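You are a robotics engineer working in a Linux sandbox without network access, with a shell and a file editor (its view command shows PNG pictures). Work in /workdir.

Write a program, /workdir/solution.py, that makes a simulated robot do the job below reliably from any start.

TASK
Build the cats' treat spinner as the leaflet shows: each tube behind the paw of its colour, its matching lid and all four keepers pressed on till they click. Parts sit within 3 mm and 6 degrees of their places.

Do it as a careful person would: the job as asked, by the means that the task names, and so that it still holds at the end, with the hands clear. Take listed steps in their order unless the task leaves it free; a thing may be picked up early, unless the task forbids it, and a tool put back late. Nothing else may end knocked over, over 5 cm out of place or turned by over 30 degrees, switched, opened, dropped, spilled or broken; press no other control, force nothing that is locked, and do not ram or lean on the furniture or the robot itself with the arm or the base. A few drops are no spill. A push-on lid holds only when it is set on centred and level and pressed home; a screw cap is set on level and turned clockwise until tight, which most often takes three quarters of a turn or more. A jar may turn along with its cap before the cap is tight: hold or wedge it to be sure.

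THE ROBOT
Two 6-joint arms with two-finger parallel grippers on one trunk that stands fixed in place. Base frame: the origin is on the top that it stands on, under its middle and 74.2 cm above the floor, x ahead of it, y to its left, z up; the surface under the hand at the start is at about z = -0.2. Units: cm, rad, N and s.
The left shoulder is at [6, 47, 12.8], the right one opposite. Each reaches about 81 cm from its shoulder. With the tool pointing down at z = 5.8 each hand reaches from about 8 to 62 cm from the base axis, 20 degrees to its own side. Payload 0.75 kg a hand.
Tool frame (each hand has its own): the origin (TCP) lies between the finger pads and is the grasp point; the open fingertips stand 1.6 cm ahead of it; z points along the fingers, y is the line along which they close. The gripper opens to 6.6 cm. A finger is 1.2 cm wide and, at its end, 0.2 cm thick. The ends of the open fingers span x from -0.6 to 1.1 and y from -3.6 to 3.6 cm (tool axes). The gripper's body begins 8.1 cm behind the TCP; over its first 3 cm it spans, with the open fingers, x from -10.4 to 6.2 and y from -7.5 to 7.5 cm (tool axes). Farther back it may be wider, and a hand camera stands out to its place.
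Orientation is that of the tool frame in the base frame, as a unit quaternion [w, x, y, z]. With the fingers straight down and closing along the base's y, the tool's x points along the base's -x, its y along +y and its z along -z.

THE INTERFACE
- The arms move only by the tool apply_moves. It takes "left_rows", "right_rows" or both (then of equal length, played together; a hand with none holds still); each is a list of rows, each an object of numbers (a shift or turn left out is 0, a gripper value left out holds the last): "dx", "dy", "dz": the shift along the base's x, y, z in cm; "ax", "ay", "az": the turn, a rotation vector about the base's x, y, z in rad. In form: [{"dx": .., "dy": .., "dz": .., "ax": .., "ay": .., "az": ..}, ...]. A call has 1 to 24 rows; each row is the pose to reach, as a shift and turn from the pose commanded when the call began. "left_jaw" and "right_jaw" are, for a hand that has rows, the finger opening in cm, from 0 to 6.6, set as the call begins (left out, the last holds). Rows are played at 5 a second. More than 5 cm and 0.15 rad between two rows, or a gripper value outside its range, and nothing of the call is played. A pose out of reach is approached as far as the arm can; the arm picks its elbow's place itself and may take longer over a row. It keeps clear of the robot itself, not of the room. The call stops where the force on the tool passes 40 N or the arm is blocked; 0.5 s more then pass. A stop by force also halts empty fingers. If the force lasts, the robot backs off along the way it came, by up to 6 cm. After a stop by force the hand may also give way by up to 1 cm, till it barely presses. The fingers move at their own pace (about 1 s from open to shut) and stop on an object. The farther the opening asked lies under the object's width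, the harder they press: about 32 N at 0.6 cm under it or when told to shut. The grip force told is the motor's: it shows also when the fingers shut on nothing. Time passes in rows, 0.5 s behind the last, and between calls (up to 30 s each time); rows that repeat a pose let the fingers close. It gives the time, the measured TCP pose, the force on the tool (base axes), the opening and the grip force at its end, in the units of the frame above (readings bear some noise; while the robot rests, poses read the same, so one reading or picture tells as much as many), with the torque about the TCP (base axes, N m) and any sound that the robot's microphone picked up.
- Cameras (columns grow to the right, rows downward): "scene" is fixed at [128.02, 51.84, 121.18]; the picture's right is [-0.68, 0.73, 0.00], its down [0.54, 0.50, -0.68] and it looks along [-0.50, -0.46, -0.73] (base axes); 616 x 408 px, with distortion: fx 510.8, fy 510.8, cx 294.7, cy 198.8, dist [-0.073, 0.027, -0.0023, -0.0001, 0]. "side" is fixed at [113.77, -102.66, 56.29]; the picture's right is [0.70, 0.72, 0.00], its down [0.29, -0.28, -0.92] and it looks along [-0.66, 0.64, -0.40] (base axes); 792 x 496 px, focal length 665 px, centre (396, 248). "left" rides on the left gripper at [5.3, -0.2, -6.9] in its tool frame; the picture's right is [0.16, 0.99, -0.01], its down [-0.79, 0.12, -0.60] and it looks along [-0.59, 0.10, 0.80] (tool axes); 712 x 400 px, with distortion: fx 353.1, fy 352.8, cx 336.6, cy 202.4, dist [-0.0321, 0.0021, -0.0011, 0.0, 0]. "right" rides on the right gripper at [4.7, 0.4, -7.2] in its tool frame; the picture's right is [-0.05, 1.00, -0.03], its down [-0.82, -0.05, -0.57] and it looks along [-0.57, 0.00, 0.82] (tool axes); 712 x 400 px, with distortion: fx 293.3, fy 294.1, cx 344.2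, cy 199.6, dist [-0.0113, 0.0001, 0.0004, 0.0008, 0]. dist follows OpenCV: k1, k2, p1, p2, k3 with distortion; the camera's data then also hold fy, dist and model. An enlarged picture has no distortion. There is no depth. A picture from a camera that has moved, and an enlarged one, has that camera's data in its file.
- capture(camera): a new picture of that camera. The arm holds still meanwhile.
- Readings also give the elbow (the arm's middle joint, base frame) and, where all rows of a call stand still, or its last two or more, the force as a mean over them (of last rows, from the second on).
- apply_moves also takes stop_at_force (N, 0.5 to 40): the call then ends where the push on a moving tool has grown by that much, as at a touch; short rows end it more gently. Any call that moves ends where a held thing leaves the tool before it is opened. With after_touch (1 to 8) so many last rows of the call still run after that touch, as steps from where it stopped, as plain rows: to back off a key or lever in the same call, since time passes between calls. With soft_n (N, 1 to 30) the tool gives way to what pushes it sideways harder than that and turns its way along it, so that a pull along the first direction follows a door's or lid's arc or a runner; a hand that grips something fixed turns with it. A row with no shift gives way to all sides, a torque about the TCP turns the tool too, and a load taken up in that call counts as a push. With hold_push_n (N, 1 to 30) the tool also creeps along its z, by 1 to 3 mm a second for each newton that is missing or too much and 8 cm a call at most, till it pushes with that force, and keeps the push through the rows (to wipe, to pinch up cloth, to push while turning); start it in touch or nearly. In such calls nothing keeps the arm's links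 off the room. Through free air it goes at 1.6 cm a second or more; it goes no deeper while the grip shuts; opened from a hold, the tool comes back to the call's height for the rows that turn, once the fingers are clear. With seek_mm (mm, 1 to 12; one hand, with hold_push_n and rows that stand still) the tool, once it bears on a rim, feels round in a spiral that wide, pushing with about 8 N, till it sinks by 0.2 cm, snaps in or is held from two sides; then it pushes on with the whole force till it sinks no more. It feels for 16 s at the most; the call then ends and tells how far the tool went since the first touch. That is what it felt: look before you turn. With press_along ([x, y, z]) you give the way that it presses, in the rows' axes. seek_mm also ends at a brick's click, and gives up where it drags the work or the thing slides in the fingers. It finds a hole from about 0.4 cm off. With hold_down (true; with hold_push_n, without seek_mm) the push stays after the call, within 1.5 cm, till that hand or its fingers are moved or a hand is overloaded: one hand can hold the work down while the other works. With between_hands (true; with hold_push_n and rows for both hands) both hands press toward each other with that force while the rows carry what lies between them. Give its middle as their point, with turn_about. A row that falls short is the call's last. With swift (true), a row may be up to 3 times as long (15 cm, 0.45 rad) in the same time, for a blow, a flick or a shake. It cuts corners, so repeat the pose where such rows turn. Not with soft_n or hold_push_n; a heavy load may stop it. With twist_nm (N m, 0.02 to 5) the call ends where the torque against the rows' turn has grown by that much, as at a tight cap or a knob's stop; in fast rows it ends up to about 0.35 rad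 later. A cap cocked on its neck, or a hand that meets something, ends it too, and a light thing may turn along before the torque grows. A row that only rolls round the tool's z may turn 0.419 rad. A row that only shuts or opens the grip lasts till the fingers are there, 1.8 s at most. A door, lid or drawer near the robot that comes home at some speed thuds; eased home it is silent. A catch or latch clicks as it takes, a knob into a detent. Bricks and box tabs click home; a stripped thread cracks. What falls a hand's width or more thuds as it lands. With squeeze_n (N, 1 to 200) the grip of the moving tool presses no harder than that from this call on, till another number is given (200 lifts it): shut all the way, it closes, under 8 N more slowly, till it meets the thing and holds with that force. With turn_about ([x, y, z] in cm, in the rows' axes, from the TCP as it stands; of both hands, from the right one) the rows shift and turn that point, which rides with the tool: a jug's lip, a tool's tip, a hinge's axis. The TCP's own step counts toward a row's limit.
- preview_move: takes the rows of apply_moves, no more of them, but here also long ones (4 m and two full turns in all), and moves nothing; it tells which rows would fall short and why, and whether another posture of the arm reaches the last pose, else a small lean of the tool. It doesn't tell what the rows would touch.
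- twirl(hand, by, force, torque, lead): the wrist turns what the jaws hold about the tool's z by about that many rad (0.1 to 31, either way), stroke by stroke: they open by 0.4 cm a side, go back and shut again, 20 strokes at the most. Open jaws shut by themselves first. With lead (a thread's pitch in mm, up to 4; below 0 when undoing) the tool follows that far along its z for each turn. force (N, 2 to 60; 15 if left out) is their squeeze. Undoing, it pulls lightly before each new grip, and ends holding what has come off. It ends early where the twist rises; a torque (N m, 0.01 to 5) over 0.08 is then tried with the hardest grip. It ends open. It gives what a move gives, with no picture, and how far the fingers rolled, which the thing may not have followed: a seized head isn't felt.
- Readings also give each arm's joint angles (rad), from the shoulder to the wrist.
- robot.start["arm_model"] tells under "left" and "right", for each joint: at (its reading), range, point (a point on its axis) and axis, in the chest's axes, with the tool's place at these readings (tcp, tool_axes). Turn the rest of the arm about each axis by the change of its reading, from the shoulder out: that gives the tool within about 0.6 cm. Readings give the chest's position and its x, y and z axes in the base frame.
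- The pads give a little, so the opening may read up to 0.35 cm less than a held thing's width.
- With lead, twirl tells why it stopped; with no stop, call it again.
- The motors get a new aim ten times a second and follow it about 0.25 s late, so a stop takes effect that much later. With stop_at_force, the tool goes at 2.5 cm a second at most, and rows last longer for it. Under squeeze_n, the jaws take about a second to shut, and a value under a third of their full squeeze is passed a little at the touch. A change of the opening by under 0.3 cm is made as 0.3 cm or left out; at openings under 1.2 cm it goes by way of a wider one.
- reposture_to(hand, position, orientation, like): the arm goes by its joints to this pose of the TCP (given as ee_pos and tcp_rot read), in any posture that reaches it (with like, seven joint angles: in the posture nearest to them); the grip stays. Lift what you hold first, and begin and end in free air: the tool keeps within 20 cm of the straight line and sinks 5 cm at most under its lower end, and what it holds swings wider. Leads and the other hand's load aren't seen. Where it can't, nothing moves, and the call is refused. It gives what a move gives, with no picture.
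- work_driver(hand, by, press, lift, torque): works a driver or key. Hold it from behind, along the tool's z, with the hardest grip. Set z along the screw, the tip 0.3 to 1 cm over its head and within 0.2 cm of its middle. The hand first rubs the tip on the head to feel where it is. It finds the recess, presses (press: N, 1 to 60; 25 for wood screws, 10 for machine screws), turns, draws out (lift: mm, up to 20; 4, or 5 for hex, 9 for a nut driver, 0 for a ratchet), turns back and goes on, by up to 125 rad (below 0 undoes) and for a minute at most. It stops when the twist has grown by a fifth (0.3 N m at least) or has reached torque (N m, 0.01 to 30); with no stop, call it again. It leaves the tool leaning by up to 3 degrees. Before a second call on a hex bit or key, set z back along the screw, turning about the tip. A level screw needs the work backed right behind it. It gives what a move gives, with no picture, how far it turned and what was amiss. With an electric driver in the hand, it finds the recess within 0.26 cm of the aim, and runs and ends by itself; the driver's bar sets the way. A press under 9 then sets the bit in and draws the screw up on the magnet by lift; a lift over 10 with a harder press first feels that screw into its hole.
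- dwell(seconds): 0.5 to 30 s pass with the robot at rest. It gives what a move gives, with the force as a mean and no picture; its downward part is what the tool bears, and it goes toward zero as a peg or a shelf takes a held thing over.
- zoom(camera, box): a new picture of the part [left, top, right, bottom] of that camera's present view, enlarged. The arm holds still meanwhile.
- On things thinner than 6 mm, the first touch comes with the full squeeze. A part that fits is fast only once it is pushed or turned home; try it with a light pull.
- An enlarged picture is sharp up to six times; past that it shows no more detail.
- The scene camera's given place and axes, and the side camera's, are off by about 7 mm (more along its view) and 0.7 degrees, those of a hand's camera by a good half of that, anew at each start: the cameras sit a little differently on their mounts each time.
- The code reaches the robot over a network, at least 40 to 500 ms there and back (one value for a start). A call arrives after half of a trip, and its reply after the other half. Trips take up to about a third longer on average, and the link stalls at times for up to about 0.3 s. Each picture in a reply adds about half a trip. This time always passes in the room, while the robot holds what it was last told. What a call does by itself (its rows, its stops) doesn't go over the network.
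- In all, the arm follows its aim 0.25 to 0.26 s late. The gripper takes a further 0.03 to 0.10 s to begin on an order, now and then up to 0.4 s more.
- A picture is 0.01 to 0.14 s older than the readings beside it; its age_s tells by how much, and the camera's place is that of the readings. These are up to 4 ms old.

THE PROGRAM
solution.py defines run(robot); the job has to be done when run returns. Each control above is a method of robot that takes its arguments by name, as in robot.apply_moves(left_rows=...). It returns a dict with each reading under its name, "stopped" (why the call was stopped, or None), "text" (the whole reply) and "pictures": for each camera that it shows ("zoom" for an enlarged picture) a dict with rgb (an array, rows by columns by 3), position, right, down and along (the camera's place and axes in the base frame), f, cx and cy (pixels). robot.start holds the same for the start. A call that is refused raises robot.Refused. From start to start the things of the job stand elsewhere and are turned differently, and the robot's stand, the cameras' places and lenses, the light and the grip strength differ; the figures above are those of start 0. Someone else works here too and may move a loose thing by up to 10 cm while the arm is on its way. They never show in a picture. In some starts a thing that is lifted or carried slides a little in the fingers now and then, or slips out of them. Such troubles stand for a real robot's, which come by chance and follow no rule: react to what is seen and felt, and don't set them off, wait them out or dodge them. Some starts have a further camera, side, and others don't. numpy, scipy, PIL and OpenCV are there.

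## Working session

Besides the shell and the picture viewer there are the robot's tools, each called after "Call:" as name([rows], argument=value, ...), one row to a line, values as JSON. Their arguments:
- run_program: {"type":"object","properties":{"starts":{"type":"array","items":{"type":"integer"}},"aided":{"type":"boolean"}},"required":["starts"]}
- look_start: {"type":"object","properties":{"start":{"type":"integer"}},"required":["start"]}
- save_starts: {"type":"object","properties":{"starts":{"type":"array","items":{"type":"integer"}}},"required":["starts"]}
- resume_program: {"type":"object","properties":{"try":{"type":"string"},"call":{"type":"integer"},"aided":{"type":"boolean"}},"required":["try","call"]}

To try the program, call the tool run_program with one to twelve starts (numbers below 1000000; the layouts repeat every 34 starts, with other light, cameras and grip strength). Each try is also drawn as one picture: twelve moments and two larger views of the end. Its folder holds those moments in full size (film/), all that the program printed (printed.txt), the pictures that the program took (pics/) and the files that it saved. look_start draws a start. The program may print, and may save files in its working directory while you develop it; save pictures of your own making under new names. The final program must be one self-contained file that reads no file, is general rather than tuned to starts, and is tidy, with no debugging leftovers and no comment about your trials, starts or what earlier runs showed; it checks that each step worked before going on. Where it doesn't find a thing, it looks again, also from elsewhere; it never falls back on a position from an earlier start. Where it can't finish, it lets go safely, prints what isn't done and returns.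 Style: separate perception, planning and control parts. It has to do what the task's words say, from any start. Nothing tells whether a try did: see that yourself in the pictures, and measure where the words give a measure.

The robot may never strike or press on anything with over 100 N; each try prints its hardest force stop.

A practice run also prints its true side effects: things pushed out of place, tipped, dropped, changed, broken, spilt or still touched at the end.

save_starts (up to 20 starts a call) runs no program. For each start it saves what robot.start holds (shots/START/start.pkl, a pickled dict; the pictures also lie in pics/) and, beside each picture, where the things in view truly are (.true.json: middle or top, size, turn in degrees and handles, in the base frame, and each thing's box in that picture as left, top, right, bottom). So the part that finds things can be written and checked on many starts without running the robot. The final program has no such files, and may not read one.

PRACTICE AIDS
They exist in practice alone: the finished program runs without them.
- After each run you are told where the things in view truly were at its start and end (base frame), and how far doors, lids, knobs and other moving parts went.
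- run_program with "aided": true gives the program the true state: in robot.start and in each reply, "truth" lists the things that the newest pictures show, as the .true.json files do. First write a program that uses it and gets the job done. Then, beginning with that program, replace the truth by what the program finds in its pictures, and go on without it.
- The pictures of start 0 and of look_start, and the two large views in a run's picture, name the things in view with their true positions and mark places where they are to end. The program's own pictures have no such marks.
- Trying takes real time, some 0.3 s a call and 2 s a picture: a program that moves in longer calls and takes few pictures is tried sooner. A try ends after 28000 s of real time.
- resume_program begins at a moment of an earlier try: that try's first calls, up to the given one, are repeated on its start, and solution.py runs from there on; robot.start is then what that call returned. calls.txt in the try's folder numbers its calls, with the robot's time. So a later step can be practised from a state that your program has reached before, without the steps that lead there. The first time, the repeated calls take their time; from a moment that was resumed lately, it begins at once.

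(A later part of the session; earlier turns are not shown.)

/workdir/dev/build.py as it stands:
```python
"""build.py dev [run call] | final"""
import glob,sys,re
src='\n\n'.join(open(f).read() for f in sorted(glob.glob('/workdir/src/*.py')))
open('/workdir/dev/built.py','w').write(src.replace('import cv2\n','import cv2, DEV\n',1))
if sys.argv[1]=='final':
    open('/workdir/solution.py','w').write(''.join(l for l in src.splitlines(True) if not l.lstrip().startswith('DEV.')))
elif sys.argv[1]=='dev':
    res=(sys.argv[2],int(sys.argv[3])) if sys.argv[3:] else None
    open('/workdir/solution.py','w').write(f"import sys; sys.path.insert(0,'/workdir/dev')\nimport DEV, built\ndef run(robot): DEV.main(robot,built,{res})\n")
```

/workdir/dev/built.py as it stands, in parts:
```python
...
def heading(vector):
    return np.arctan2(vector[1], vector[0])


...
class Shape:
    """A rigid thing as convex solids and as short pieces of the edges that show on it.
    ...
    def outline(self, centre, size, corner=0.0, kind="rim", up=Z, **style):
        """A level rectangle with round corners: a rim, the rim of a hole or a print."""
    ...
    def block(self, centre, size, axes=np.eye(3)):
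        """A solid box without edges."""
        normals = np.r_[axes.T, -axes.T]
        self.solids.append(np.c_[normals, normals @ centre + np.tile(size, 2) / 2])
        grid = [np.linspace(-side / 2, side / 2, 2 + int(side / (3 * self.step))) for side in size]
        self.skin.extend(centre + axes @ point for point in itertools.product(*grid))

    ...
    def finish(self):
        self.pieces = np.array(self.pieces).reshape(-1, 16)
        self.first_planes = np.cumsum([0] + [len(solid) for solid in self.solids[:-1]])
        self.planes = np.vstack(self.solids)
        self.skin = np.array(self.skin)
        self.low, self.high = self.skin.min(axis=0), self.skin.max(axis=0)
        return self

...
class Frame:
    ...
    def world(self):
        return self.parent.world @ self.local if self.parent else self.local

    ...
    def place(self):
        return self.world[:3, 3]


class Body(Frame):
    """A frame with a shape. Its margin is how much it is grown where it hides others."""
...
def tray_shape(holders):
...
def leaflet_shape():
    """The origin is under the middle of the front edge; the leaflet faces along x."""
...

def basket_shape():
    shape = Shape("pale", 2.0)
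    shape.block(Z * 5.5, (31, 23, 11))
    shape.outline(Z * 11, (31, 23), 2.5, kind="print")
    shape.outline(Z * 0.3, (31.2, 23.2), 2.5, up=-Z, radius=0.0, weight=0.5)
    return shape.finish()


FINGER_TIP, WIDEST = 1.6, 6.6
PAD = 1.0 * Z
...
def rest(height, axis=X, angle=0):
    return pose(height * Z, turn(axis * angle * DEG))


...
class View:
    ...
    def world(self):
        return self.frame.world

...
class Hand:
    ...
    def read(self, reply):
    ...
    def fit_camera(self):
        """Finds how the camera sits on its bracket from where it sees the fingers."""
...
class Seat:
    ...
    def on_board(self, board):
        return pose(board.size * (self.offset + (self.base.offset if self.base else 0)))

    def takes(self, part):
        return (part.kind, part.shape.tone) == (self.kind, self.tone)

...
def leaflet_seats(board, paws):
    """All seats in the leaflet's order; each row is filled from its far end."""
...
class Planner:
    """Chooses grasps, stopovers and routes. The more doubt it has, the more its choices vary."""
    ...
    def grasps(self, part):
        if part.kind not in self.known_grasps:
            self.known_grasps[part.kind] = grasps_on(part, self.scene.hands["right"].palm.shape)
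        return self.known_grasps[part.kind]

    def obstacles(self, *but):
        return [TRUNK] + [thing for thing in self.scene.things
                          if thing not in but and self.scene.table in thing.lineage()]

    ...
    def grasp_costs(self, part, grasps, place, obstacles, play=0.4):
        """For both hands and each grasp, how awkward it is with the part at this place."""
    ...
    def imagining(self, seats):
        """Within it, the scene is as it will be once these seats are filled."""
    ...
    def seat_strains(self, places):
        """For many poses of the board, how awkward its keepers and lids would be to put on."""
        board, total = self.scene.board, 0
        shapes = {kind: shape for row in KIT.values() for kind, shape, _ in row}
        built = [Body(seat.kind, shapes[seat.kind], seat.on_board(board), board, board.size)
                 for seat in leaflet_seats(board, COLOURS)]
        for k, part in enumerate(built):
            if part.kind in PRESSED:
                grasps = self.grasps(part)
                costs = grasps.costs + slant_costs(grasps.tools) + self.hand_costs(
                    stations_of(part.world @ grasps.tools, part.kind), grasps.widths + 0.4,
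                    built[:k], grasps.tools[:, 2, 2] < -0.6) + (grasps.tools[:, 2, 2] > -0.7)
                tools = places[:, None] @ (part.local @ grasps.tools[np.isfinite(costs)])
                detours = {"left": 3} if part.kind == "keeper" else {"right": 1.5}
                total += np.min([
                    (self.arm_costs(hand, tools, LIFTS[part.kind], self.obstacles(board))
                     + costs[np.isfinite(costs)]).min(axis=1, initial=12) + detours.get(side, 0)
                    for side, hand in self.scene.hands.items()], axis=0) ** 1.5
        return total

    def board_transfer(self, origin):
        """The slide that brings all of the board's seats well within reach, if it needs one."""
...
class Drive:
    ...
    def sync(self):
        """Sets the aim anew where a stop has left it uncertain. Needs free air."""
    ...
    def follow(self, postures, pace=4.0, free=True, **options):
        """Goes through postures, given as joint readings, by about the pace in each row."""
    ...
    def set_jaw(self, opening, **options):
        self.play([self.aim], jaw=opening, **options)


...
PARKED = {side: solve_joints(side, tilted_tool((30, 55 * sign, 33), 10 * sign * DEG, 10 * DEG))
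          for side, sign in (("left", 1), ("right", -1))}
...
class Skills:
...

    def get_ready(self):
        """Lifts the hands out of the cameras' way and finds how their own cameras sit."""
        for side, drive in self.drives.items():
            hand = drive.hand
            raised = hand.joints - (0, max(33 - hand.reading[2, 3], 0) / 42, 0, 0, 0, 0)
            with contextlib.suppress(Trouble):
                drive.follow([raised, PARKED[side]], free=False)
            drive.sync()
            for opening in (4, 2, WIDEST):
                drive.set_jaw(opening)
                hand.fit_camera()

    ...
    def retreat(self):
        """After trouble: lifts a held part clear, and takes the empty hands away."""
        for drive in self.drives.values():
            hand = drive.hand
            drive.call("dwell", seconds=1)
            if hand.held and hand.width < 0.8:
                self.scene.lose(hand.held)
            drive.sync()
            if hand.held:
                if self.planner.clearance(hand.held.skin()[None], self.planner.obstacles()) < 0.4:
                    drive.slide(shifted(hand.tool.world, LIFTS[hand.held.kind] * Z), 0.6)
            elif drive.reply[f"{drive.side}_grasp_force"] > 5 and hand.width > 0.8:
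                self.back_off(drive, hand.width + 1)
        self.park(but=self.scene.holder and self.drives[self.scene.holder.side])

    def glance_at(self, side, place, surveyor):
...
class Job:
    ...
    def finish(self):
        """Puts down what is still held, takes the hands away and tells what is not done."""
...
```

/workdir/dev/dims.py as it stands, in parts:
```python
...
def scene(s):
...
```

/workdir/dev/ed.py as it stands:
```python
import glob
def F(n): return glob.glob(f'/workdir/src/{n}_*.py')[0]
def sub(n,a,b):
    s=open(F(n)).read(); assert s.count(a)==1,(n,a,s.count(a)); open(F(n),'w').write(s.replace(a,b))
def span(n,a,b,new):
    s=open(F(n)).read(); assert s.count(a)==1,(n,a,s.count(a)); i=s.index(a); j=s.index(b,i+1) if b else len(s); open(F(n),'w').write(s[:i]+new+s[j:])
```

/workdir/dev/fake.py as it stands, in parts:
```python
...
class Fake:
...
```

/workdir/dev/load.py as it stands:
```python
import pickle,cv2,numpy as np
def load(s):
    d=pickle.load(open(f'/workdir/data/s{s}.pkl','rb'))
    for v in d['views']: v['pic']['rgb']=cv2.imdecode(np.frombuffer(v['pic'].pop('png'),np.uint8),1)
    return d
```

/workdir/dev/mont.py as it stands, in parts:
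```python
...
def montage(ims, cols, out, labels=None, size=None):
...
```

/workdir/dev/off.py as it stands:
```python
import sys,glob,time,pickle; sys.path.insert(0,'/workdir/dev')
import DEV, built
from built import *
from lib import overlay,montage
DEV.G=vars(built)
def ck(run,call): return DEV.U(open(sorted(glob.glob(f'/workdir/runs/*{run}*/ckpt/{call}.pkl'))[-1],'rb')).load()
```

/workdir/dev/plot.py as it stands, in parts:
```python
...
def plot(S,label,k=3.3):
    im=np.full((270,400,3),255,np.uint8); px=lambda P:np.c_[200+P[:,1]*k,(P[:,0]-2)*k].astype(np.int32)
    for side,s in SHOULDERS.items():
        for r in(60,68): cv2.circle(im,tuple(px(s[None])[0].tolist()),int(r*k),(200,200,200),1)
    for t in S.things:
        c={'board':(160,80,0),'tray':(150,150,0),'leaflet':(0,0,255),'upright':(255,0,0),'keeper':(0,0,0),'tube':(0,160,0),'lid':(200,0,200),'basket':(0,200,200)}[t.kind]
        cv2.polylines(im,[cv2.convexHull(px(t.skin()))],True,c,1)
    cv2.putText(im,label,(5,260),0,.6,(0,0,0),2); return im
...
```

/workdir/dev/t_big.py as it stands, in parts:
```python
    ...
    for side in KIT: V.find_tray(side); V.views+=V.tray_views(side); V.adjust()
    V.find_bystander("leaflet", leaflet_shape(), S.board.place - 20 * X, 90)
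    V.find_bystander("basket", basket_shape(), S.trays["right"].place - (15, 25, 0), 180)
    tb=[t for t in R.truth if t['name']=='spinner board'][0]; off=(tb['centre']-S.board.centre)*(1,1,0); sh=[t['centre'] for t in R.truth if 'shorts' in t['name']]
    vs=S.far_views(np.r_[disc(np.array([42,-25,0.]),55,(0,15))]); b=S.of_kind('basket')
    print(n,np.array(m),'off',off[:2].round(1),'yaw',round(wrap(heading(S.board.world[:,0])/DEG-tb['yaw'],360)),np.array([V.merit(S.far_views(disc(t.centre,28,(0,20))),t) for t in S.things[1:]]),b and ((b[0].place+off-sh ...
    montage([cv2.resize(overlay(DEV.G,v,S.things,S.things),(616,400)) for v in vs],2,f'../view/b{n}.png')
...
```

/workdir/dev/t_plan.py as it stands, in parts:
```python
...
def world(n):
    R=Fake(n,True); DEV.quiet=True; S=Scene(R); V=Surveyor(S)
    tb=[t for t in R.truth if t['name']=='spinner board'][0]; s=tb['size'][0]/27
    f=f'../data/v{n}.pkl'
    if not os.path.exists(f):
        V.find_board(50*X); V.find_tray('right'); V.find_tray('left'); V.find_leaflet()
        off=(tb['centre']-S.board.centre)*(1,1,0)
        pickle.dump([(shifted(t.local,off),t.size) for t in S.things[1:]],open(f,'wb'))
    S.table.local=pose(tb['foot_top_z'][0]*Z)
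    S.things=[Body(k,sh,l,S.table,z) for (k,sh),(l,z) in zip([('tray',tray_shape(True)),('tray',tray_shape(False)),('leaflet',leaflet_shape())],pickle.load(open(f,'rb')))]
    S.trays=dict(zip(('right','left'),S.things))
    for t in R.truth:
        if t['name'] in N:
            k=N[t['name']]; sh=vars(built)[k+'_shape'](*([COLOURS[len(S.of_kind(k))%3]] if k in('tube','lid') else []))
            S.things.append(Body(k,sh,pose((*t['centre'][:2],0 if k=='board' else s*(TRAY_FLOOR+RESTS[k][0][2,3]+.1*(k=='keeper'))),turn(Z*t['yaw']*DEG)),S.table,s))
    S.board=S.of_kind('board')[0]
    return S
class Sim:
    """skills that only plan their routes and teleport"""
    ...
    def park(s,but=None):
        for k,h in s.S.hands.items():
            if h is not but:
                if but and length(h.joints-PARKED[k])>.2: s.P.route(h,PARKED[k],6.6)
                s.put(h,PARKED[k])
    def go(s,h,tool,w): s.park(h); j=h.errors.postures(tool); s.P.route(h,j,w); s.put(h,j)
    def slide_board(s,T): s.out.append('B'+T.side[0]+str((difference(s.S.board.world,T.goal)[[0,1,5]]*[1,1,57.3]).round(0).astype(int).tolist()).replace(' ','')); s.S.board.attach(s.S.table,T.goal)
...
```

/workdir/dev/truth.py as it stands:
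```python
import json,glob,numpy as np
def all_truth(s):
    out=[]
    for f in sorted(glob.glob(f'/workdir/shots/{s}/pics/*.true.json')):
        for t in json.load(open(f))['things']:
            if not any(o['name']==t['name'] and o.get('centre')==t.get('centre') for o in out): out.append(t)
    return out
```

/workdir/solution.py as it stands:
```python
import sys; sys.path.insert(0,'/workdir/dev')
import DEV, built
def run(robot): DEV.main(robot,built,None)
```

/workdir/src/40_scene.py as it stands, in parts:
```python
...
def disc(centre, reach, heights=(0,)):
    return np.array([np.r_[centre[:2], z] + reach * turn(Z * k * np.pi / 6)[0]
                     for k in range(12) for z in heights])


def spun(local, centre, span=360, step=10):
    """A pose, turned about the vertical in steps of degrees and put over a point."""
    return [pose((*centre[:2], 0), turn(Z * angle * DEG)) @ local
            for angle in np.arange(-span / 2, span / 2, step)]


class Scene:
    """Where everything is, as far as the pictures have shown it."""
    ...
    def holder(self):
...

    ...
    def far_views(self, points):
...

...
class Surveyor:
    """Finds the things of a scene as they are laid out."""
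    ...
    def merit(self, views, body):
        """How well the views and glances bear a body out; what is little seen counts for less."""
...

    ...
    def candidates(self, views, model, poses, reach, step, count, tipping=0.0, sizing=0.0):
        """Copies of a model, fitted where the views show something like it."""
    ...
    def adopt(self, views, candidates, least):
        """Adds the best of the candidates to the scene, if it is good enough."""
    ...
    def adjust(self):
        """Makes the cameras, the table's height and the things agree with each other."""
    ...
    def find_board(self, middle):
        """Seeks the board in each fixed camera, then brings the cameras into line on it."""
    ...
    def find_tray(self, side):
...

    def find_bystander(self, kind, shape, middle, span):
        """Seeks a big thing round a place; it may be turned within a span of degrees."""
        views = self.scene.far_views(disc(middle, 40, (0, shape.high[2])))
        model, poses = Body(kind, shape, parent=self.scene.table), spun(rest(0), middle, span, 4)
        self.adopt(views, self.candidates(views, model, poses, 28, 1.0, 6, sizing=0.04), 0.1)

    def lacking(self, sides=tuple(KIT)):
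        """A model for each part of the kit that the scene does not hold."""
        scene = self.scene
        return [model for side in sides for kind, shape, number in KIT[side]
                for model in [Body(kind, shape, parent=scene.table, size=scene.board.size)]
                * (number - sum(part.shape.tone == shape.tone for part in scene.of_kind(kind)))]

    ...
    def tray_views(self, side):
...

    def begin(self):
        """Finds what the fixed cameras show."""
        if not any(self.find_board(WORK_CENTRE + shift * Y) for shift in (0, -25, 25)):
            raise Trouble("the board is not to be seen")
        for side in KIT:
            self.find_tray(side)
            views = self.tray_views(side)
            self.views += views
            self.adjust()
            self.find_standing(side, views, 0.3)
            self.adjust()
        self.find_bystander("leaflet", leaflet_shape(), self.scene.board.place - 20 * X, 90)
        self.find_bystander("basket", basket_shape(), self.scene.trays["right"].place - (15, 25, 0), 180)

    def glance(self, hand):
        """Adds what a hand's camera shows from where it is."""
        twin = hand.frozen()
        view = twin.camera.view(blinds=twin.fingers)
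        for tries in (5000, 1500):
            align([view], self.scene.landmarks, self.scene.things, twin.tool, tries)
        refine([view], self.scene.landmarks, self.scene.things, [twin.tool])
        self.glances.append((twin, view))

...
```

View /workdir/view/a.png

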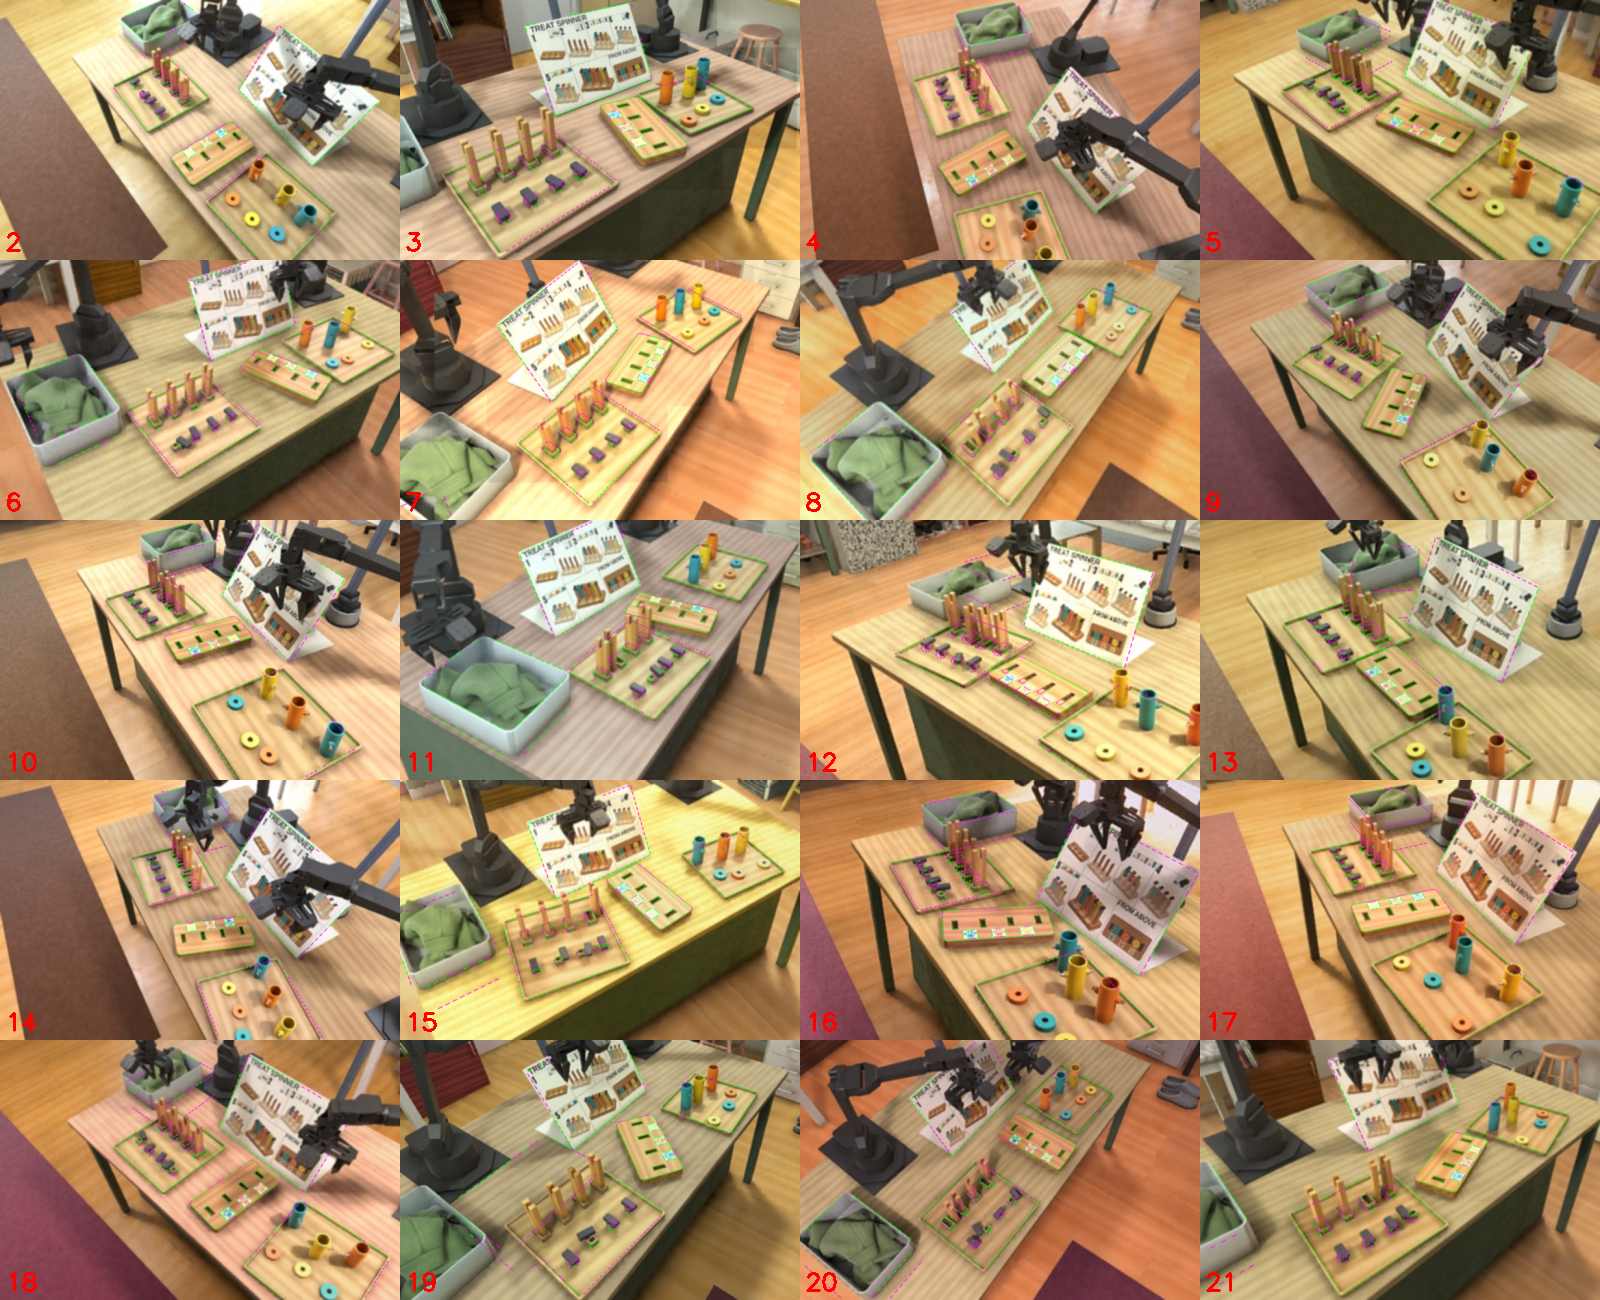

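```bash
cd /workdir/dev; ./x <<'E'
from fake import Fake
def bs(a,b,h):
    shape = Shape("pale", 2.0); shape.block(Z * h/2, (a-1,b-1,h)); shape.outline(Z * h, (a,b), 2.5, kind="print"); shape.outline(Z * 0.3, (a,b), 2.5, up=-Z, radius=0.0, weight=0.5); return shape.finish()
for n in (8,11,26,24,6,9):
    R=Fake(n,True); DEV.quiet=True; S=Scene(R); V=Surveyor(S); V.find_board(50*X)
    for side in KIT: V.find_tray(side); V.views+=V.tray_views(side); V.adjust()
    V.find_bystander("basket", basket_shape(), S.trays["right"].place - (15, 35, 0), 180); B=S.things.pop(); vs=S.far_views(disc(B.place,24,(0,12))); res=[]
    for d in itertools.product((27,28,29,30,31),(21,22,23,24,25),(8.5,9.25,10,10.75)):
        b=V.fit(vs,Body('basket',bs(*d),B.local,S.table),(1.5,1.5,0),.05*Z); res.append((round(V.merit(vs,b),2),d,b.place[:2].round().tolist(),round(heading(b.world[:,0])/DEG)))
    print(n,round(S.board.size,2),S.trays['right'].place[:2].round(),str(sorted(res)[::-1][:3]).replace('np.float64',''))
E
```

```text
8 1.04 [ 54. -40.] [((0.52), (29, 21, 10.75), [32.0, -66.0], -2), ((0.5), (30, 22, 9.25), [31.0, -67.0], -2), ((0.5), (29, 22, 8.5), [30.0, -66.0], -2)]
11 1.02 [ 58. -28.] [((0.43), (30, 24, 8.5), [37.0, -61.0], 7), ((0.42), (31, 24, 8.5), [37.0, -61.0], 7), ((0.39), (30, 23, 8.5), [37.0, -62.0], 7)]
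26 1.0 [ 56. -43.] [((0.37), (31, 21, 8.5), [34.0, -71.0], 1), ((0.37), (30, 21, 8.5), [34.0, -71.0], 1), ((0.37), (29, 21, 8.5), [34.0, -71.0], 1)]
24 0.96 [ 52. -47.] [((0.45), (30, 24, 10), [32.0, -83.0], 2), ((0.45), (30, 23, 9.25), [31.0, -81.0], 2), ((0.45), (27, 24, 10), [33.0, -83.0], 2)]
6 0.98 [ 51. -32.] [((0.49), (29, 23, 9.25), [32.0, -64.0], 7), ((0.46), (30, 23, 9.25), [32.0, -64.0], 7), ((0.44), (29, 25, 9.25), [32.0, -65.0], 7)]
9 0.99 [ 52. -41.] [((0.46), (30, 22, 8.5), [30.0, -72.0], -1), ((0.46), (29, 22, 8.5), [30.0, -72.0], -2), ((0.44), (31, 22, 8.5), [30.0, -72.0], -1)]
```

```bash
cd /workdir/dev; python3 - <<'E'
from ed import *
span(20,'def basket_shape():','FINGER_TIP, WIDEST','''def basket_shape():
    shape, size = Shape("pale", 2.0), (29.5, 22.5)
    shape.block(Z * 5.5, (*size, 11))
    shape.outline(Z * 9.2, size, 2.5, kind="print")
    shape.outline(Z * 0.3, size, 2.5, up=-Z, radius=0.0, weight=0.5)
    return shape.finish()


''')
sub(20,"shape.block(Z * 5.5, (*size, 11))","shape.block(Z * 4.6, np.r_[size, 9.2] - 0.1)")
span(40,'    def find_bystander(','    def lacking(','''    def find_bystander(self, kind, shape, middle, reach, least):
        """Seeks round a place for a big thing that the arms have to keep clear of."""
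        views = self.scene.far_views(disc(middle, reach + 14, (0, shape.high[2])))
        model, poses = Body(kind, shape, parent=self.scene.table), spun(rest(0), middle, 80, 4)
        self.adopt(views, self.candidates(views, model, poses, reach, 1.0, 6, sizing=0.03), least)

''')
span(40,'        self.find_bystander("leaflet"','\n    def glance(','''        board, tray = self.scene.board, self.scene.trays["right"]
        self.find_bystander("leaflet", leaflet_shape(), board.place - 20 * X, 28, 0.1)
        self.find_bystander("basket", basket_shape(), tray.place - (20, 32, 0), 14, 0.22)
''')
s=open('t_big.py').read(); s=s.replace("20 * X, 90)","20 * X, 28,.1)").replace("(15, 25, 0), 180)","(20,32,0),14,.22)").replace("b and ((b[0].place+off-sh[0])[:2].round(0) if sh else '?',round(b[0].size,2))","b and (b[0].place-S.trays['right'].place)[:2].round(0)"); open('t_big.py','w').write(s)
s=open('t_plan.py').read(); i=s.index("    if not os.path.exists(f)"); j=s.index("    S.table.local")
s=s[:i]+s[j:]; i=s.index("    S.things=[Body"); j=s.index("    S.trays=")
s=s[:i]+"    S.things=[Body(k,sh,l,S.table,z) for sh,(k,l,z) in zip([tray_shape(True),tray_shape(False),leaflet_shape(),basket_shape()],pickle.load(open(f,'rb')))]\n"+s[j:]; open('t_plan.py','w').write(s)
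E
python3 build.py dev; python3 t_big.py $(seq 0 16) > /tmp/a.txt 2>&1 & python3 t_big.py $(seq 17 33) > /tmp/b.txt 2>&1; wait; cat /tmp/a.txt /tmp/b.txt | sed -E 's/\[.*yaw -?[0-9]+//; s/ +/ /g; s/ 0\./ ./g' | paste - - -
```

```text
0 [0.4 .59 .29 .47] [-22. -33.] 18	1 [0.39 .57 .41 .35] [-17. -31.] 18	2 [0.43 .64 .54 .42] [-25. -29.] 18
3 [0.37 .61 .61 .53] [-24. -30.] 17	4 [0.45 .52 .4 .43] [-21. -30.] 17	5 [0.42 .56 .46 .26] [-21. -27.] 17
6 [0.37 .61 .44 .53] [-19. -32.] 16	7 [0.4 .47 .48 .33] [-22. -28.] 17	8 [0.41 .51 .37 .62] [-23. -27.] 16
9 [0.39 .47 .39 .44] [-22. -30.] 16	10 [0.4 .51 .36 .49] [-30. -28.] 15	11 [0.35 .55 .45 .44] [-20. -34.] 16
12 [0.34 .36 .42 .29] [-19. -30.] 15	13 [0.36 .63 .39 .37] [-25. -27.] 15	14 [0.42 .5 .47 .45] [-21. -31.] 15
15 [0.41 .6 .37 .36] [-23. -28.] 15	16 [0.44 .5 .46 .34] [-22. -28.] 15	17 [0.41 .56 .38 .25] [-24. -27.] 17
18 [0.45 .54 .4 .41] [-23. -32.] 17	19 [0.45 .54 .43 .51] [-25. -29.] 18	20 [0.43 .51 .39 .42] [-21. -33.] 17
21 [0.44 .65 .3 .44] [-27. -31.] 17	22 [0.4 .59 .47 .46] [-25. -26.] 16	23 [0.43 .53 .33 .44] [-22. -29.] 16
24 [0.43 .51 .42 .53] [-21. -33.] 16	25 [0.42 .58 .51 .43] [-25. -29.] 16	26 [0.49 .62 .48 .42] [-22. -28.] 16
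27 [0.46 .62 .4 .35] [-25. -27.] 16	28 [0.33 .67 .32 .25] [-21. -26.] 16	29 [0.42 .6 .33 .38] [-20. -29.] 16
30 [0.4 .64 .4 ] [] 15	31 [0.38 .6 .37 .35] [-23. -29.] 14	32 [0.42 .45 .37 .29] [-19. -28.] 15
33 [0.42 .55 .41 .31] [-19. -33.] 15		
```

```bash
cd /workdir/dev; (python3 t_plan.py 1 11 13 27 0 22 3 16 5 8 29 15 33 20 4 18 32 > /tmp/a.txt 2>&1 &  python3 t_plan.py 2 6 7 9 10 12 14 17 19 21 23 24 25 26 28 30 31 > /tmp/b.txt 2>&1; wait); cat /tmp/a.txt /tmp/b.txt
```

```text
Still running in the background as job /tmp/bash_jobs.1000/cf43c2041ae7 (pid 4384).
```

```bash
cat /tmp/a.txt /tmp/b.txt | cut -c1-220
```

```text
1 Bl[-4,3,-27] Bl[-6,0,-54] uR42:2 uR> tL tL tL kR42:2 !!kplan !!kplan !!kplan FAILED 51s
11 Bl[-4,2,-36] uR42:2 uR> tL50 tL tL kR42:2 kR42:3 lL42 lL lL  47s
13 Br[-10,0,0] tL tL42 tL50> tR lL lL42 lL50:4  72s
27 Bl[-9,2,-54] uR:3 tL50 tL tL lL42 lL lL  43s
/workdir/dev/t_plan.py:31: RuntimeWarning: invalid value encountered in arccos
  s.put(h,h.errors.postures(shifted(tool,LIFTS[p.kind]*Z))); t=np.arccos(-tool[2,2])/DEG
0 Br[-8,0,-9] lL>:4 lR uR42:2 tL tL42 tL50:3 lL lL42 lR  70s
22 Br[-12,-2,9] Br[-4,2,-27] tL> tR lL>:4 lR uR:2 tL42 tL> tL50 tR lL42 lL50:2 lR  172s
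3 Br[-6,-2,9] tL42 tL tL lL42 lL lL  35s
16 Br[-2,-2,0] lL> lR lL> lR tR50 tL> tR tL42 lR lR lL42  95s
5 Br[-4,0,-9] lL> lR uR:2 tL tL42 tL> tR lL lL42 lR  80s
8 Br[-9,0,0] lL> lR tL tL42 tL50:3 lL lL42 lR  60s
29 Br[-12,-2,-9] lL> lR tL tL42 tL> tR lL lL42 lR  106s
15 Br[-3,-5,0] lL> lR lL> lR lL> lR tL> tR tL> tR tL> tR lR lR lR  177s
33 Bl[-2,-3,-27] tL42 tL tL lL42 lL lL  36s
20 Br[-9,-5,-54] Br[-4,2,-36] tL50:2 tL tL lL42 lL lL  53s
2 Br[-10,2,-18] tL> tR tL tL lL50:2 lL lL  78s
6 Bl[-8,-4,45] tL tL tL lL lL lL  41s
7 Br[-9,0,0] tL tL tL50:2 lL lL lL50:2  56s
9 Br[-12,6,54] lL> lR tL tL tL42> tR42 lL lL lR  81s
10 Br[-2,2,-27] lL>:4 lR lL> lR tL> tR tL50 tL lR lR lL  122s
12 Bl[-12,-2,-9] uR50:2 tL tL tL lL lL lL  35s
14 Bl[-9,-2,-54] tL42 tL tL lL42 lL lL  46s
17 Br[-3,0,-18] lL> lR lL> lR tL> tR tR tL42 lR lR lL42  96s
/workdir/dev/t_plan.py:31: RuntimeWarning: invalid value encountered in arccos
  s.put(h,h.errors.postures(shifted(tool,LIFTS[p.kind]*Z))); t=np.arccos(-tool[2,2])/DEG
19 Br[-10,2,-45] lL> lR tL> tR tL tL lR lL lL  80s
21 Br[-10,3,9] lL> lR tL tL42 tL> tR lL lL42 lR  75s
23 Br[-3,-1,9] lL>:4 lR tL tL tL50:3 lL lL lR  60s
24 Br[-10,5,-36] lL> lR tL> tR tL42 tL lR lL42 lL  82s
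25 Br[-12,3,54] tL> tR lL> lR tL tL42 tR lL lL42 lR  100s
26 Br[-12,3,9] lL> lR tL tL tL> tR lL lL lR  93s
28 Br[-4,0,9] lL> lR tL tL42 tL> tR lL lL42 lR  78s
```

```bash
cd /workdir/dev; sleep 150; tail -n 3 /tmp/a.txt /tmp/b.txt; cat > t_dbg2.py <<'E'
from t_plan import *; from plot import plot
ims=[]
for n in map(int,sys.argv[1:]):
    S=world(n); P=Planner(S); K=Sim(S,P); o=S.board.world; ims.append(plot(S,str(n))); print(P.seat_strains(S.board.world[None]))
    for _ in range(3):
        T=P.board_transfer(o)
        if not T: break
        K.slide_board(T); print(K.out,P.seat_strains(S.board.world[None])); ims.append(plot(S,str(n)))
    seats=leaflet_seats(S.board,COLOURS)
    for k,seat in enumerate(seats):
      with P.imagining(seats[:k]):
        part=[p for p in S.loose_parts if seat.takes(p)][0]; G=P.grasps(part); goal=S.board.world@seat.on_board(S.board)
        print(seat.kind[0],goal[:2,3].round(),P.grasp_costs(part,G,goal,P.obstacles(part)).min(axis=(1,2)),end='; ')
montage(ims,4,'../view/a.png')
E
python3 t_dbg2.py 1
```

```text
==> /tmp/a.txt <==
4 Br[-6,-3,-45] lL> lR tL> tR tL50 tL lR lL50:2 lL  103s
18 Bl[-3,0,0] tL42 tL tL kR42:2 lL42 lL lL  35s
32 Br[-9,-2,-45] lL> lR lL> lR tL> tR tR42:2 tL lR lR lL  95s

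==> /tmp/b.txt <==
28 Br[-4,0,9] lL> lR tL tL42 tL> tR lL lL42 lR  78s
30 Br[-4,0,0] lL> lR uR42:2 tL tL42 tL> tR lL lL42 lR  94s
31 Br[-12,3,-45] Br[-3,2,-9] tL42 tL tL lL42 lL lL  51s
[128.45]
['Bl[-4,3,-27]'] [9.2]
['Bl[-4,3,-27]', 'Bl[-6,0,-54]'] [6.67]
u [44. 15.] [0.26 1.64]; u [44.  7.] [0.39 0.42]; u [44. -0.] [0.72 0.25]; u [43. -8.] [1.67 0.26]; t [44. 11.] [0.02 1.32]; t [44.  4.] [0.07 0.15]; t [43. -4.] [0.15 0.07]; k [44. 15.] [0.04  inf]; k [44.  7.] [0.05 0.69]; k [44. -0.] [0.18 0.18]; k [43. -8.] [2.23 0.05]; l [44. 11.] [0.02 1.97]; l [44.  4.] [0.07 0.15]; l [43. -4.] [0.15 0.07]; 
```

View /workdir/view/a.png

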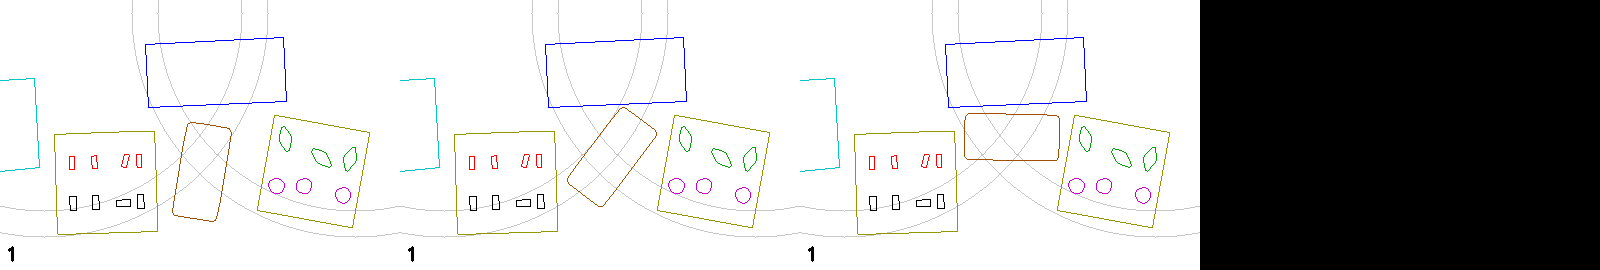

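```bash
cd /workdir/dev; python3 - <<'E'
from ed import *
sub(50,'{"left": 3} if','{"left": 7} if')
span(70,'    def get_ready(','    def go(','''    def rise(self, drive):
        """Parks an arm without a map: first up by its shoulder, over all things."""
        hand = drive.hand
        raised = hand.joints - (0, max(33 - hand.reading[2, 3], 0) / 42, 0, 0, 0, 0)
        with contextlib.suppress(Trouble):
            drive.follow([raised, PARKED[drive.side]], free=False)
        drive.sync()

    def get_ready(self):
        """Lifts the hands out of the cameras' way and finds how their own cameras sit."""
        for drive in self.drives.values():
            self.rise(drive)
            for opening in (4, 2, WIDEST):
                drive.set_jaw(opening)
                drive.hand.fit_camera()

''')
sub(70,'''        self.park(but=self.scene.holder and self.drives[self.scene.holder.side])
''','''            if not hand.held:
                try:
                    self.go(drive, PARKED[drive.side])
                except Trouble:
                    self.rise(drive)
''')
E
python3 build.py dev; python3 t_plan.py 1 & python3 t_plan.py 11; wait
```

```text
11 Bl[-4,2,-36] uR42:2 uR> tL50 tL tL kR42:2 kR42:3 lL42 lL lL  46s
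1 Bl[-4,3,-27] uR> tL42:2 tL tL kR42:2 kR50:3 kR42:3 lL42 lL lL  50s/workdir/dev/t_plan.py:31: RuntimeWarning: invalid value encountered in arccos
  s.put(h,h.errors.postures(shifted(tool,LIFTS[p.kind]*Z))); t=np.arccos(-tool[2,2])/DEG
```

Call:
run_program(starts=[1020,1023,1025,1026], aided=true)

```text
start 1020: the program ran to its end; ended at 1675 s after 853 calls; force stops 0; side effects: none; picture: runs/024_start1020/film.png
truly, at the start (base frame, cm): spinner board middle [50.0, -9.1, 1.0], turned 90.0 degrees; slotted upright middle [53.3, -47.0, 6.4], turned -83.0 degrees; slotted upright middle [51.1, -38.6, 6.4], turned -85.0 degrees; slotted upright middle [51.9, -35.0, 6.4], turned -83.0 degrees; slotted upright middle [51.1, -28.9, 6.4], turned -83.0 degrees; treat tube middle [52.8, 24.2, 5.0], turned -78.0 degrees; treat tube middle [48.6, 15.5, 5.0], turned 90.0 degrees; treat tube middle [48.6, 30.9, 5.0], turned 7.0 degrees; black keeper middle [64.2, -45.7, 1.7], turned 97.0 degrees; black keeper middle [63.4, -39.7, 1.7], turned 97.0 degrees; black keeper middle [60.1, -35.1, 1.6], turned -160.0 degrees; black keeper middle [62.0, -27.6, 1.7], turned -71.0 degrees; tube lid middle [60.8, 24.6, 0.9], turned 50.0 degrees; tube lid middle [60.6, 17.3, 0.9], turned -59.0 degrees; tube lid middle [58.7, 36.3, 0.9], turned -157.0 degrees; green shorts middle [33.7, -70.2, 3.4], its own corners (two of the hem, then the upper outer ends) [[29.9, -75.2, 0.3], [40.8, -72.8, 0.3], [42.6, -75.0, 2.7], [29.8, -79.5, 0.7]], the middle of its top edge [42.3, -70.7, 4.7], 20% lying open
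truly, at the end (base frame, cm): spinner board middle [41.4, -10.8, 1.0], turned 81.0 degrees; slotted upright middle [43.0, -0.9, 6.7], turned -99.0 degrees; slotted upright middle [42.0, -7.4, 6.7], turned -99.0 degrees; slotted upright middle [40.8, -13.8, 6.7], turned -99.0 degrees; slotted upright middle [39.8, -20.6, 6.7], turned -99.0 degrees; treat tube middle [54.5, 23.7, 5.0], turned -80.0 degrees; treat tube middle [41.3, -10.8, 11.3], turned 80.0 degrees; treat tube middle [42.5, -4.1, 9.1], turned -99.0 degrees; black keeper middle [64.2, -45.7, 1.7], turned 97.0 degrees; black keeper middle [63.4, -39.7, 1.7], turned 97.0 degrees; black keeper middle [60.1, -35.1, 1.6], turned -160.0 degrees; black keeper middle [62.0, -27.6, 1.7], turned -71.0 degrees; tube lid middle [59.6, 19.7, 0.9], turned 160.0 degrees; tube lid middle [62.6, 15.6, 0.9], turned -55.0 degrees; tube lid middle [60.6, 35.7, 0.9], turned -158.0 degrees; green shorts middle [33.7, -70.2, 3.4], its own corners (two of the hem, then the upper outer ends) [[29.9, -75.2, 0.3], [40.8, -72.8, 0.3], [42.6, -75.0, 2.7], [29.8, -79.5, 0.7]], the middle of its top edge [42.3, -70.7, 4.7], 20% lying open

start 1023: the program ran to its end; ended at 1289 s after 752 calls; force stops 0; side effects: none; picture: runs/024_start1023/film.png
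truly, at the start (base frame, cm): spinner board middle [47.1, -3.2, 1.1], turned -13.0 degrees; slotted upright middle [42.1, -49.8, 7.2], turned -86.0 degrees; slotted upright middle [41.6, -43.0, 7.2], turned -86.0 degrees; slotted upright middle [41.1, -36.1, 7.2], turned -86.0 degrees; slotted upright middle [40.6, -29.3, 7.2], turned -86.0 degrees; treat tube middle [40.0, 31.4, 5.6], turned -9.0 degrees; treat tube middle [39.8, 14.3, 5.6], turned -124.0 degrees; treat tube middle [41.8, 23.2, 5.6], turned 130.0 degrees; black keeper middle [54.4, -49.0, 1.9], turned 94.0 degrees; black keeper middle [53.9, -42.1, 1.9], turned 94.0 degrees; black keeper middle [53.4, -35.2, 1.9], turned 108.0 degrees; black keeper middle [52.9, -28.4, 1.9], turned 94.0 degrees; tube lid middle [49.9, 28.4, 0.9], turned 30.0 degrees; tube lid middle [52.9, 11.3, 0.9], turned 134.0 degrees; tube lid middle [51.1, 19.5, 0.9], turned 100.0 degrees; treat spinner leaflet middle [15.8, 1.5, 12.6], turned 91.0 degrees
truly, at the end (base frame, cm): spinner board middle [39.9, -7.8, 1.1], turned -49.0 degrees; slotted upright middle [47.3, -16.2, 7.6], turned 131.0 degrees; slotted upright middle [42.3, -10.6, 7.6], turned 131.0 degrees; slotted upright middle [37.4, -4.9, 7.6], turned 131.0 degrees; slotted upright middle [32.4, 0.7, 7.6], turned -49.0 degrees; treat tube middle [37.9, 17.6, 5.6], turned -76.0 degrees; treat tube middle [39.9, -7.7, 10.2], turned 131.0 degrees; treat tube middle [44.9, -13.3, 10.2], turned -48.0 degrees; black keeper middle [54.4, -49.0, 1.9], turned 94.0 degrees; black keeper middle [53.9, -42.1, 1.9], turned 94.0 degrees; black keeper middle [53.4, -35.3, 1.9], turned 108.0 degrees; black keeper middle [52.9, -28.4, 1.9], turned 94.0 degrees; tube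 lid middle [49.9, 28.3, 0.9], turned 30.0 degrees; tube lid middle [52.9, 11.3, 0.9], turned 134.0 degrees; tube lid middle [49.9, -59.8, 0.4], turned -7.0 degrees; green shorts middle [23.7, -69.3, 3.4], its own corners (two of the hem, then the upper outer ends) [[19.9, -74.2, 0.3], [30.8, -72.0, 0.3], [32.5, -74.2, 2.8], [19.8, -78.5, 0.6]], the middle of its top edge [32.3, -69.9, 4.7], 19% lying open

start 1025: the program ran to its end; ended at 3362 s after 1000 calls; force stops 0; side effects: none; picture: runs/024_start1025/film.png
truly, at the start (base frame, cm): spinner board middle [44.2, -12.7, 0.4], turned 100.0 degrees; slotted upright middle [43.6, -55.0, 6.2], turned -93.0 degrees; slotted upright middle [43.9, -48.5, 6.2], turned -93.0 degrees; slotted upright middle [44.2, -42.0, 6.2], turned -95.0 degrees; slotted upright middle [44.0, -37.9, 6.2], turned -101.0 degrees; treat tube middle [45.0, 31.4, 4.7], turned -121.0 degrees; treat tube middle [47.0, 21.1, 4.7], turned -31.0 degrees; treat tube middle [40.7, 13.2, 4.7], turned 7.0 degrees; black keeper middle [55.2, -55.5, 1.2], turned 87.0 degrees; black keeper middle [54.1, -47.9, 1.2], turned -93.0 degrees; black keeper middle [54.3, -43.0, 1.2], turned -91.0 degrees; black keeper middle [55.8, -38.4, 1.1], turned -105.0 degrees; tube lid middle [57.0, 32.2, 0.3], turned 174.0 degrees; tube lid middle [55.1, 12.2, 0.3], turned -144.0 degrees; tube lid middle [55.3, 19.7, 0.3], turned 101.0 degrees; treat spinner leaflet middle [20.5, -16.7, 11.6], turned 85.0 degrees
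truly, at the end (base frame, cm): spinner board middle [44.2, -12.7, 0.4], turned 100.0 degrees; slotted upright middle [43.6, -55.0, 6.2], turned -93.0 degrees; slotted upright middle [43.9, -48.5, 6.2], turned -93.0 degrees; slotted upright middle [44.2, -42.0, 6.2], turned -95.0 degrees; slotted upright middle [44.0, -37.9, 6.2], turned -101.0 degrees; treat tube middle [45.0, 31.4, 4.7], turned -121.0 degrees; treat tube middle [47.0, 21.1, 4.7], turned -31.0 degrees; treat tube middle [40.7, 13.2, 4.7], turned 7.0 degrees; black keeper middle [55.2, -55.5, 1.2], turned 87.0 degrees; black keeper middle [54.1, -47.9, 1.2], turned -93.0 degrees; black keeper middle [54.3, -43.0, 1.2], turned -91.0 degrees; black keeper middle [55.8, -38.4, 1.1], turned -105.0 degrees; tube lid middle [57.0, 32.2, 0.3], turned 174.0 degrees; tube lid middle [55.1, 12.2, 0.3], turned -144.0 degrees; tube lid middle [55.3, 19.7, 0.3], turned 101.0 degrees; green shorts middle [26.6, -74.3, 2.7], its own corners (two of the hem, then the upper outer ends) [[22.8, -79.2, -0.4], [33.7, -77.0, -0.4], [35.4, -79.2, 2.1], [22.7, -83.4, -0.1]], the middle of its top edge [35.2, -74.9, 4.0], 18% lying open

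start 1026: the program ran to its end; ended at 914 s after 684 calls; force stops 0; side effects: none; picture: runs/024_start1026/film.png
truly, at the start (base frame, cm): spinner board middle [47.9, 2.4, 0.4], turned -154.0 degrees; slotted upright middle [47.1, -43.0, 6.0], turned -81.0 degrees; slotted upright middle [46.1, -36.8, 6.0], turned -81.0 degrees; slotted upright middle [45.2, -30.6, 6.0], turned -81.0 degrees; slotted upright middle [44.3, -24.4, 6.0], turned -81.0 degrees; treat tube middle [41.5, 26.6, 4.6], turned -46.0 degrees; treat tube middle [37.0, 19.0, 4.6], turned 93.0 degrees; treat tube middle [36.6, 39.0, 4.6], turned 21.0 degrees; black keeper middle [58.8, -39.3, 1.1], turned -66.0 degrees; black keeper middle [57.2, -35.1, 1.2], turned -93.0 degrees; black keeper middle [56.3, -28.9, 1.2], turned 99.0 degrees; black keeper middle [55.4, -22.7, 1.2], turned 99.0 degrees; tube lid middle [50.1, 20.5, 0.3], turned -179.0 degrees; tube lid middle [50.8, 26.6, 0.3], turned 2.0 degrees; tube lid middle [47.9, 39.0, 0.3], turned -160.0 degrees; green shorts middle [31.7, -64.8, 2.8], its own corners (two of the hem, then the upper outer ends) [[28.4, -70.1, -0.3], [39.1, -66.8, -0.3], [41.0, -68.8, 2.1], [28.6, -74.4, 0.1]], the middle of its top edge [40.3, -64.6, 4.1], 19% lying open
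truly, at the end (base frame, cm): spinner board middle [39.2, -2.1, 0.4], turned -101.0 degrees; slotted upright middle [39.8, 1.3, 6.3], turned -101.0 degrees; slotted upright middle [38.5, -5.5, 6.3], turned -101.0 degrees; slotted upright middle [37.2, -12.2, 6.3], turned -101.0 degrees; slotted upright middle [41.1, 7.9, 6.3], turned 79.0 degrees; treat tube middle [40.4, 4.6, 8.7], turned -101.0 degrees; treat tube middle [39.1, -2.1, 8.7], turned 79.0 degrees; treat tube middle [37.8, -8.8, 8.7], turned -101.0 degrees; black keeper middle [37.2, -12.1, 12.5], turned 78.0 degrees; black keeper middle [39.8, 1.3, 12.5], turned -101.0 degrees; black keeper middle [38.5, -5.5, 12.5], turned 79.0 degrees; black keeper middle [41.1, 7.9, 12.5], turned 79.0 degrees; tube lid middle [40.4, 4.6, 13.3], turned 111.0 degrees; tube lid middle [39.1, -2.1, 13.3], turned -85.0 degrees; tube lid middle [37.8, -8.8, 13.3], turned 77.0 degrees; green shorts middle [31.7, -64.8, 2.8], its own corners (two of the hem, then the upper outer ends) [[28.4, -70.1, -0.3], [39.1, -66.8, -0.3], [41.0, -68.8, 2.1], [28.6, -74.4, 0.1]], the middle of its top edge [40.3, -64.6, 4.1], 19% lying open
```

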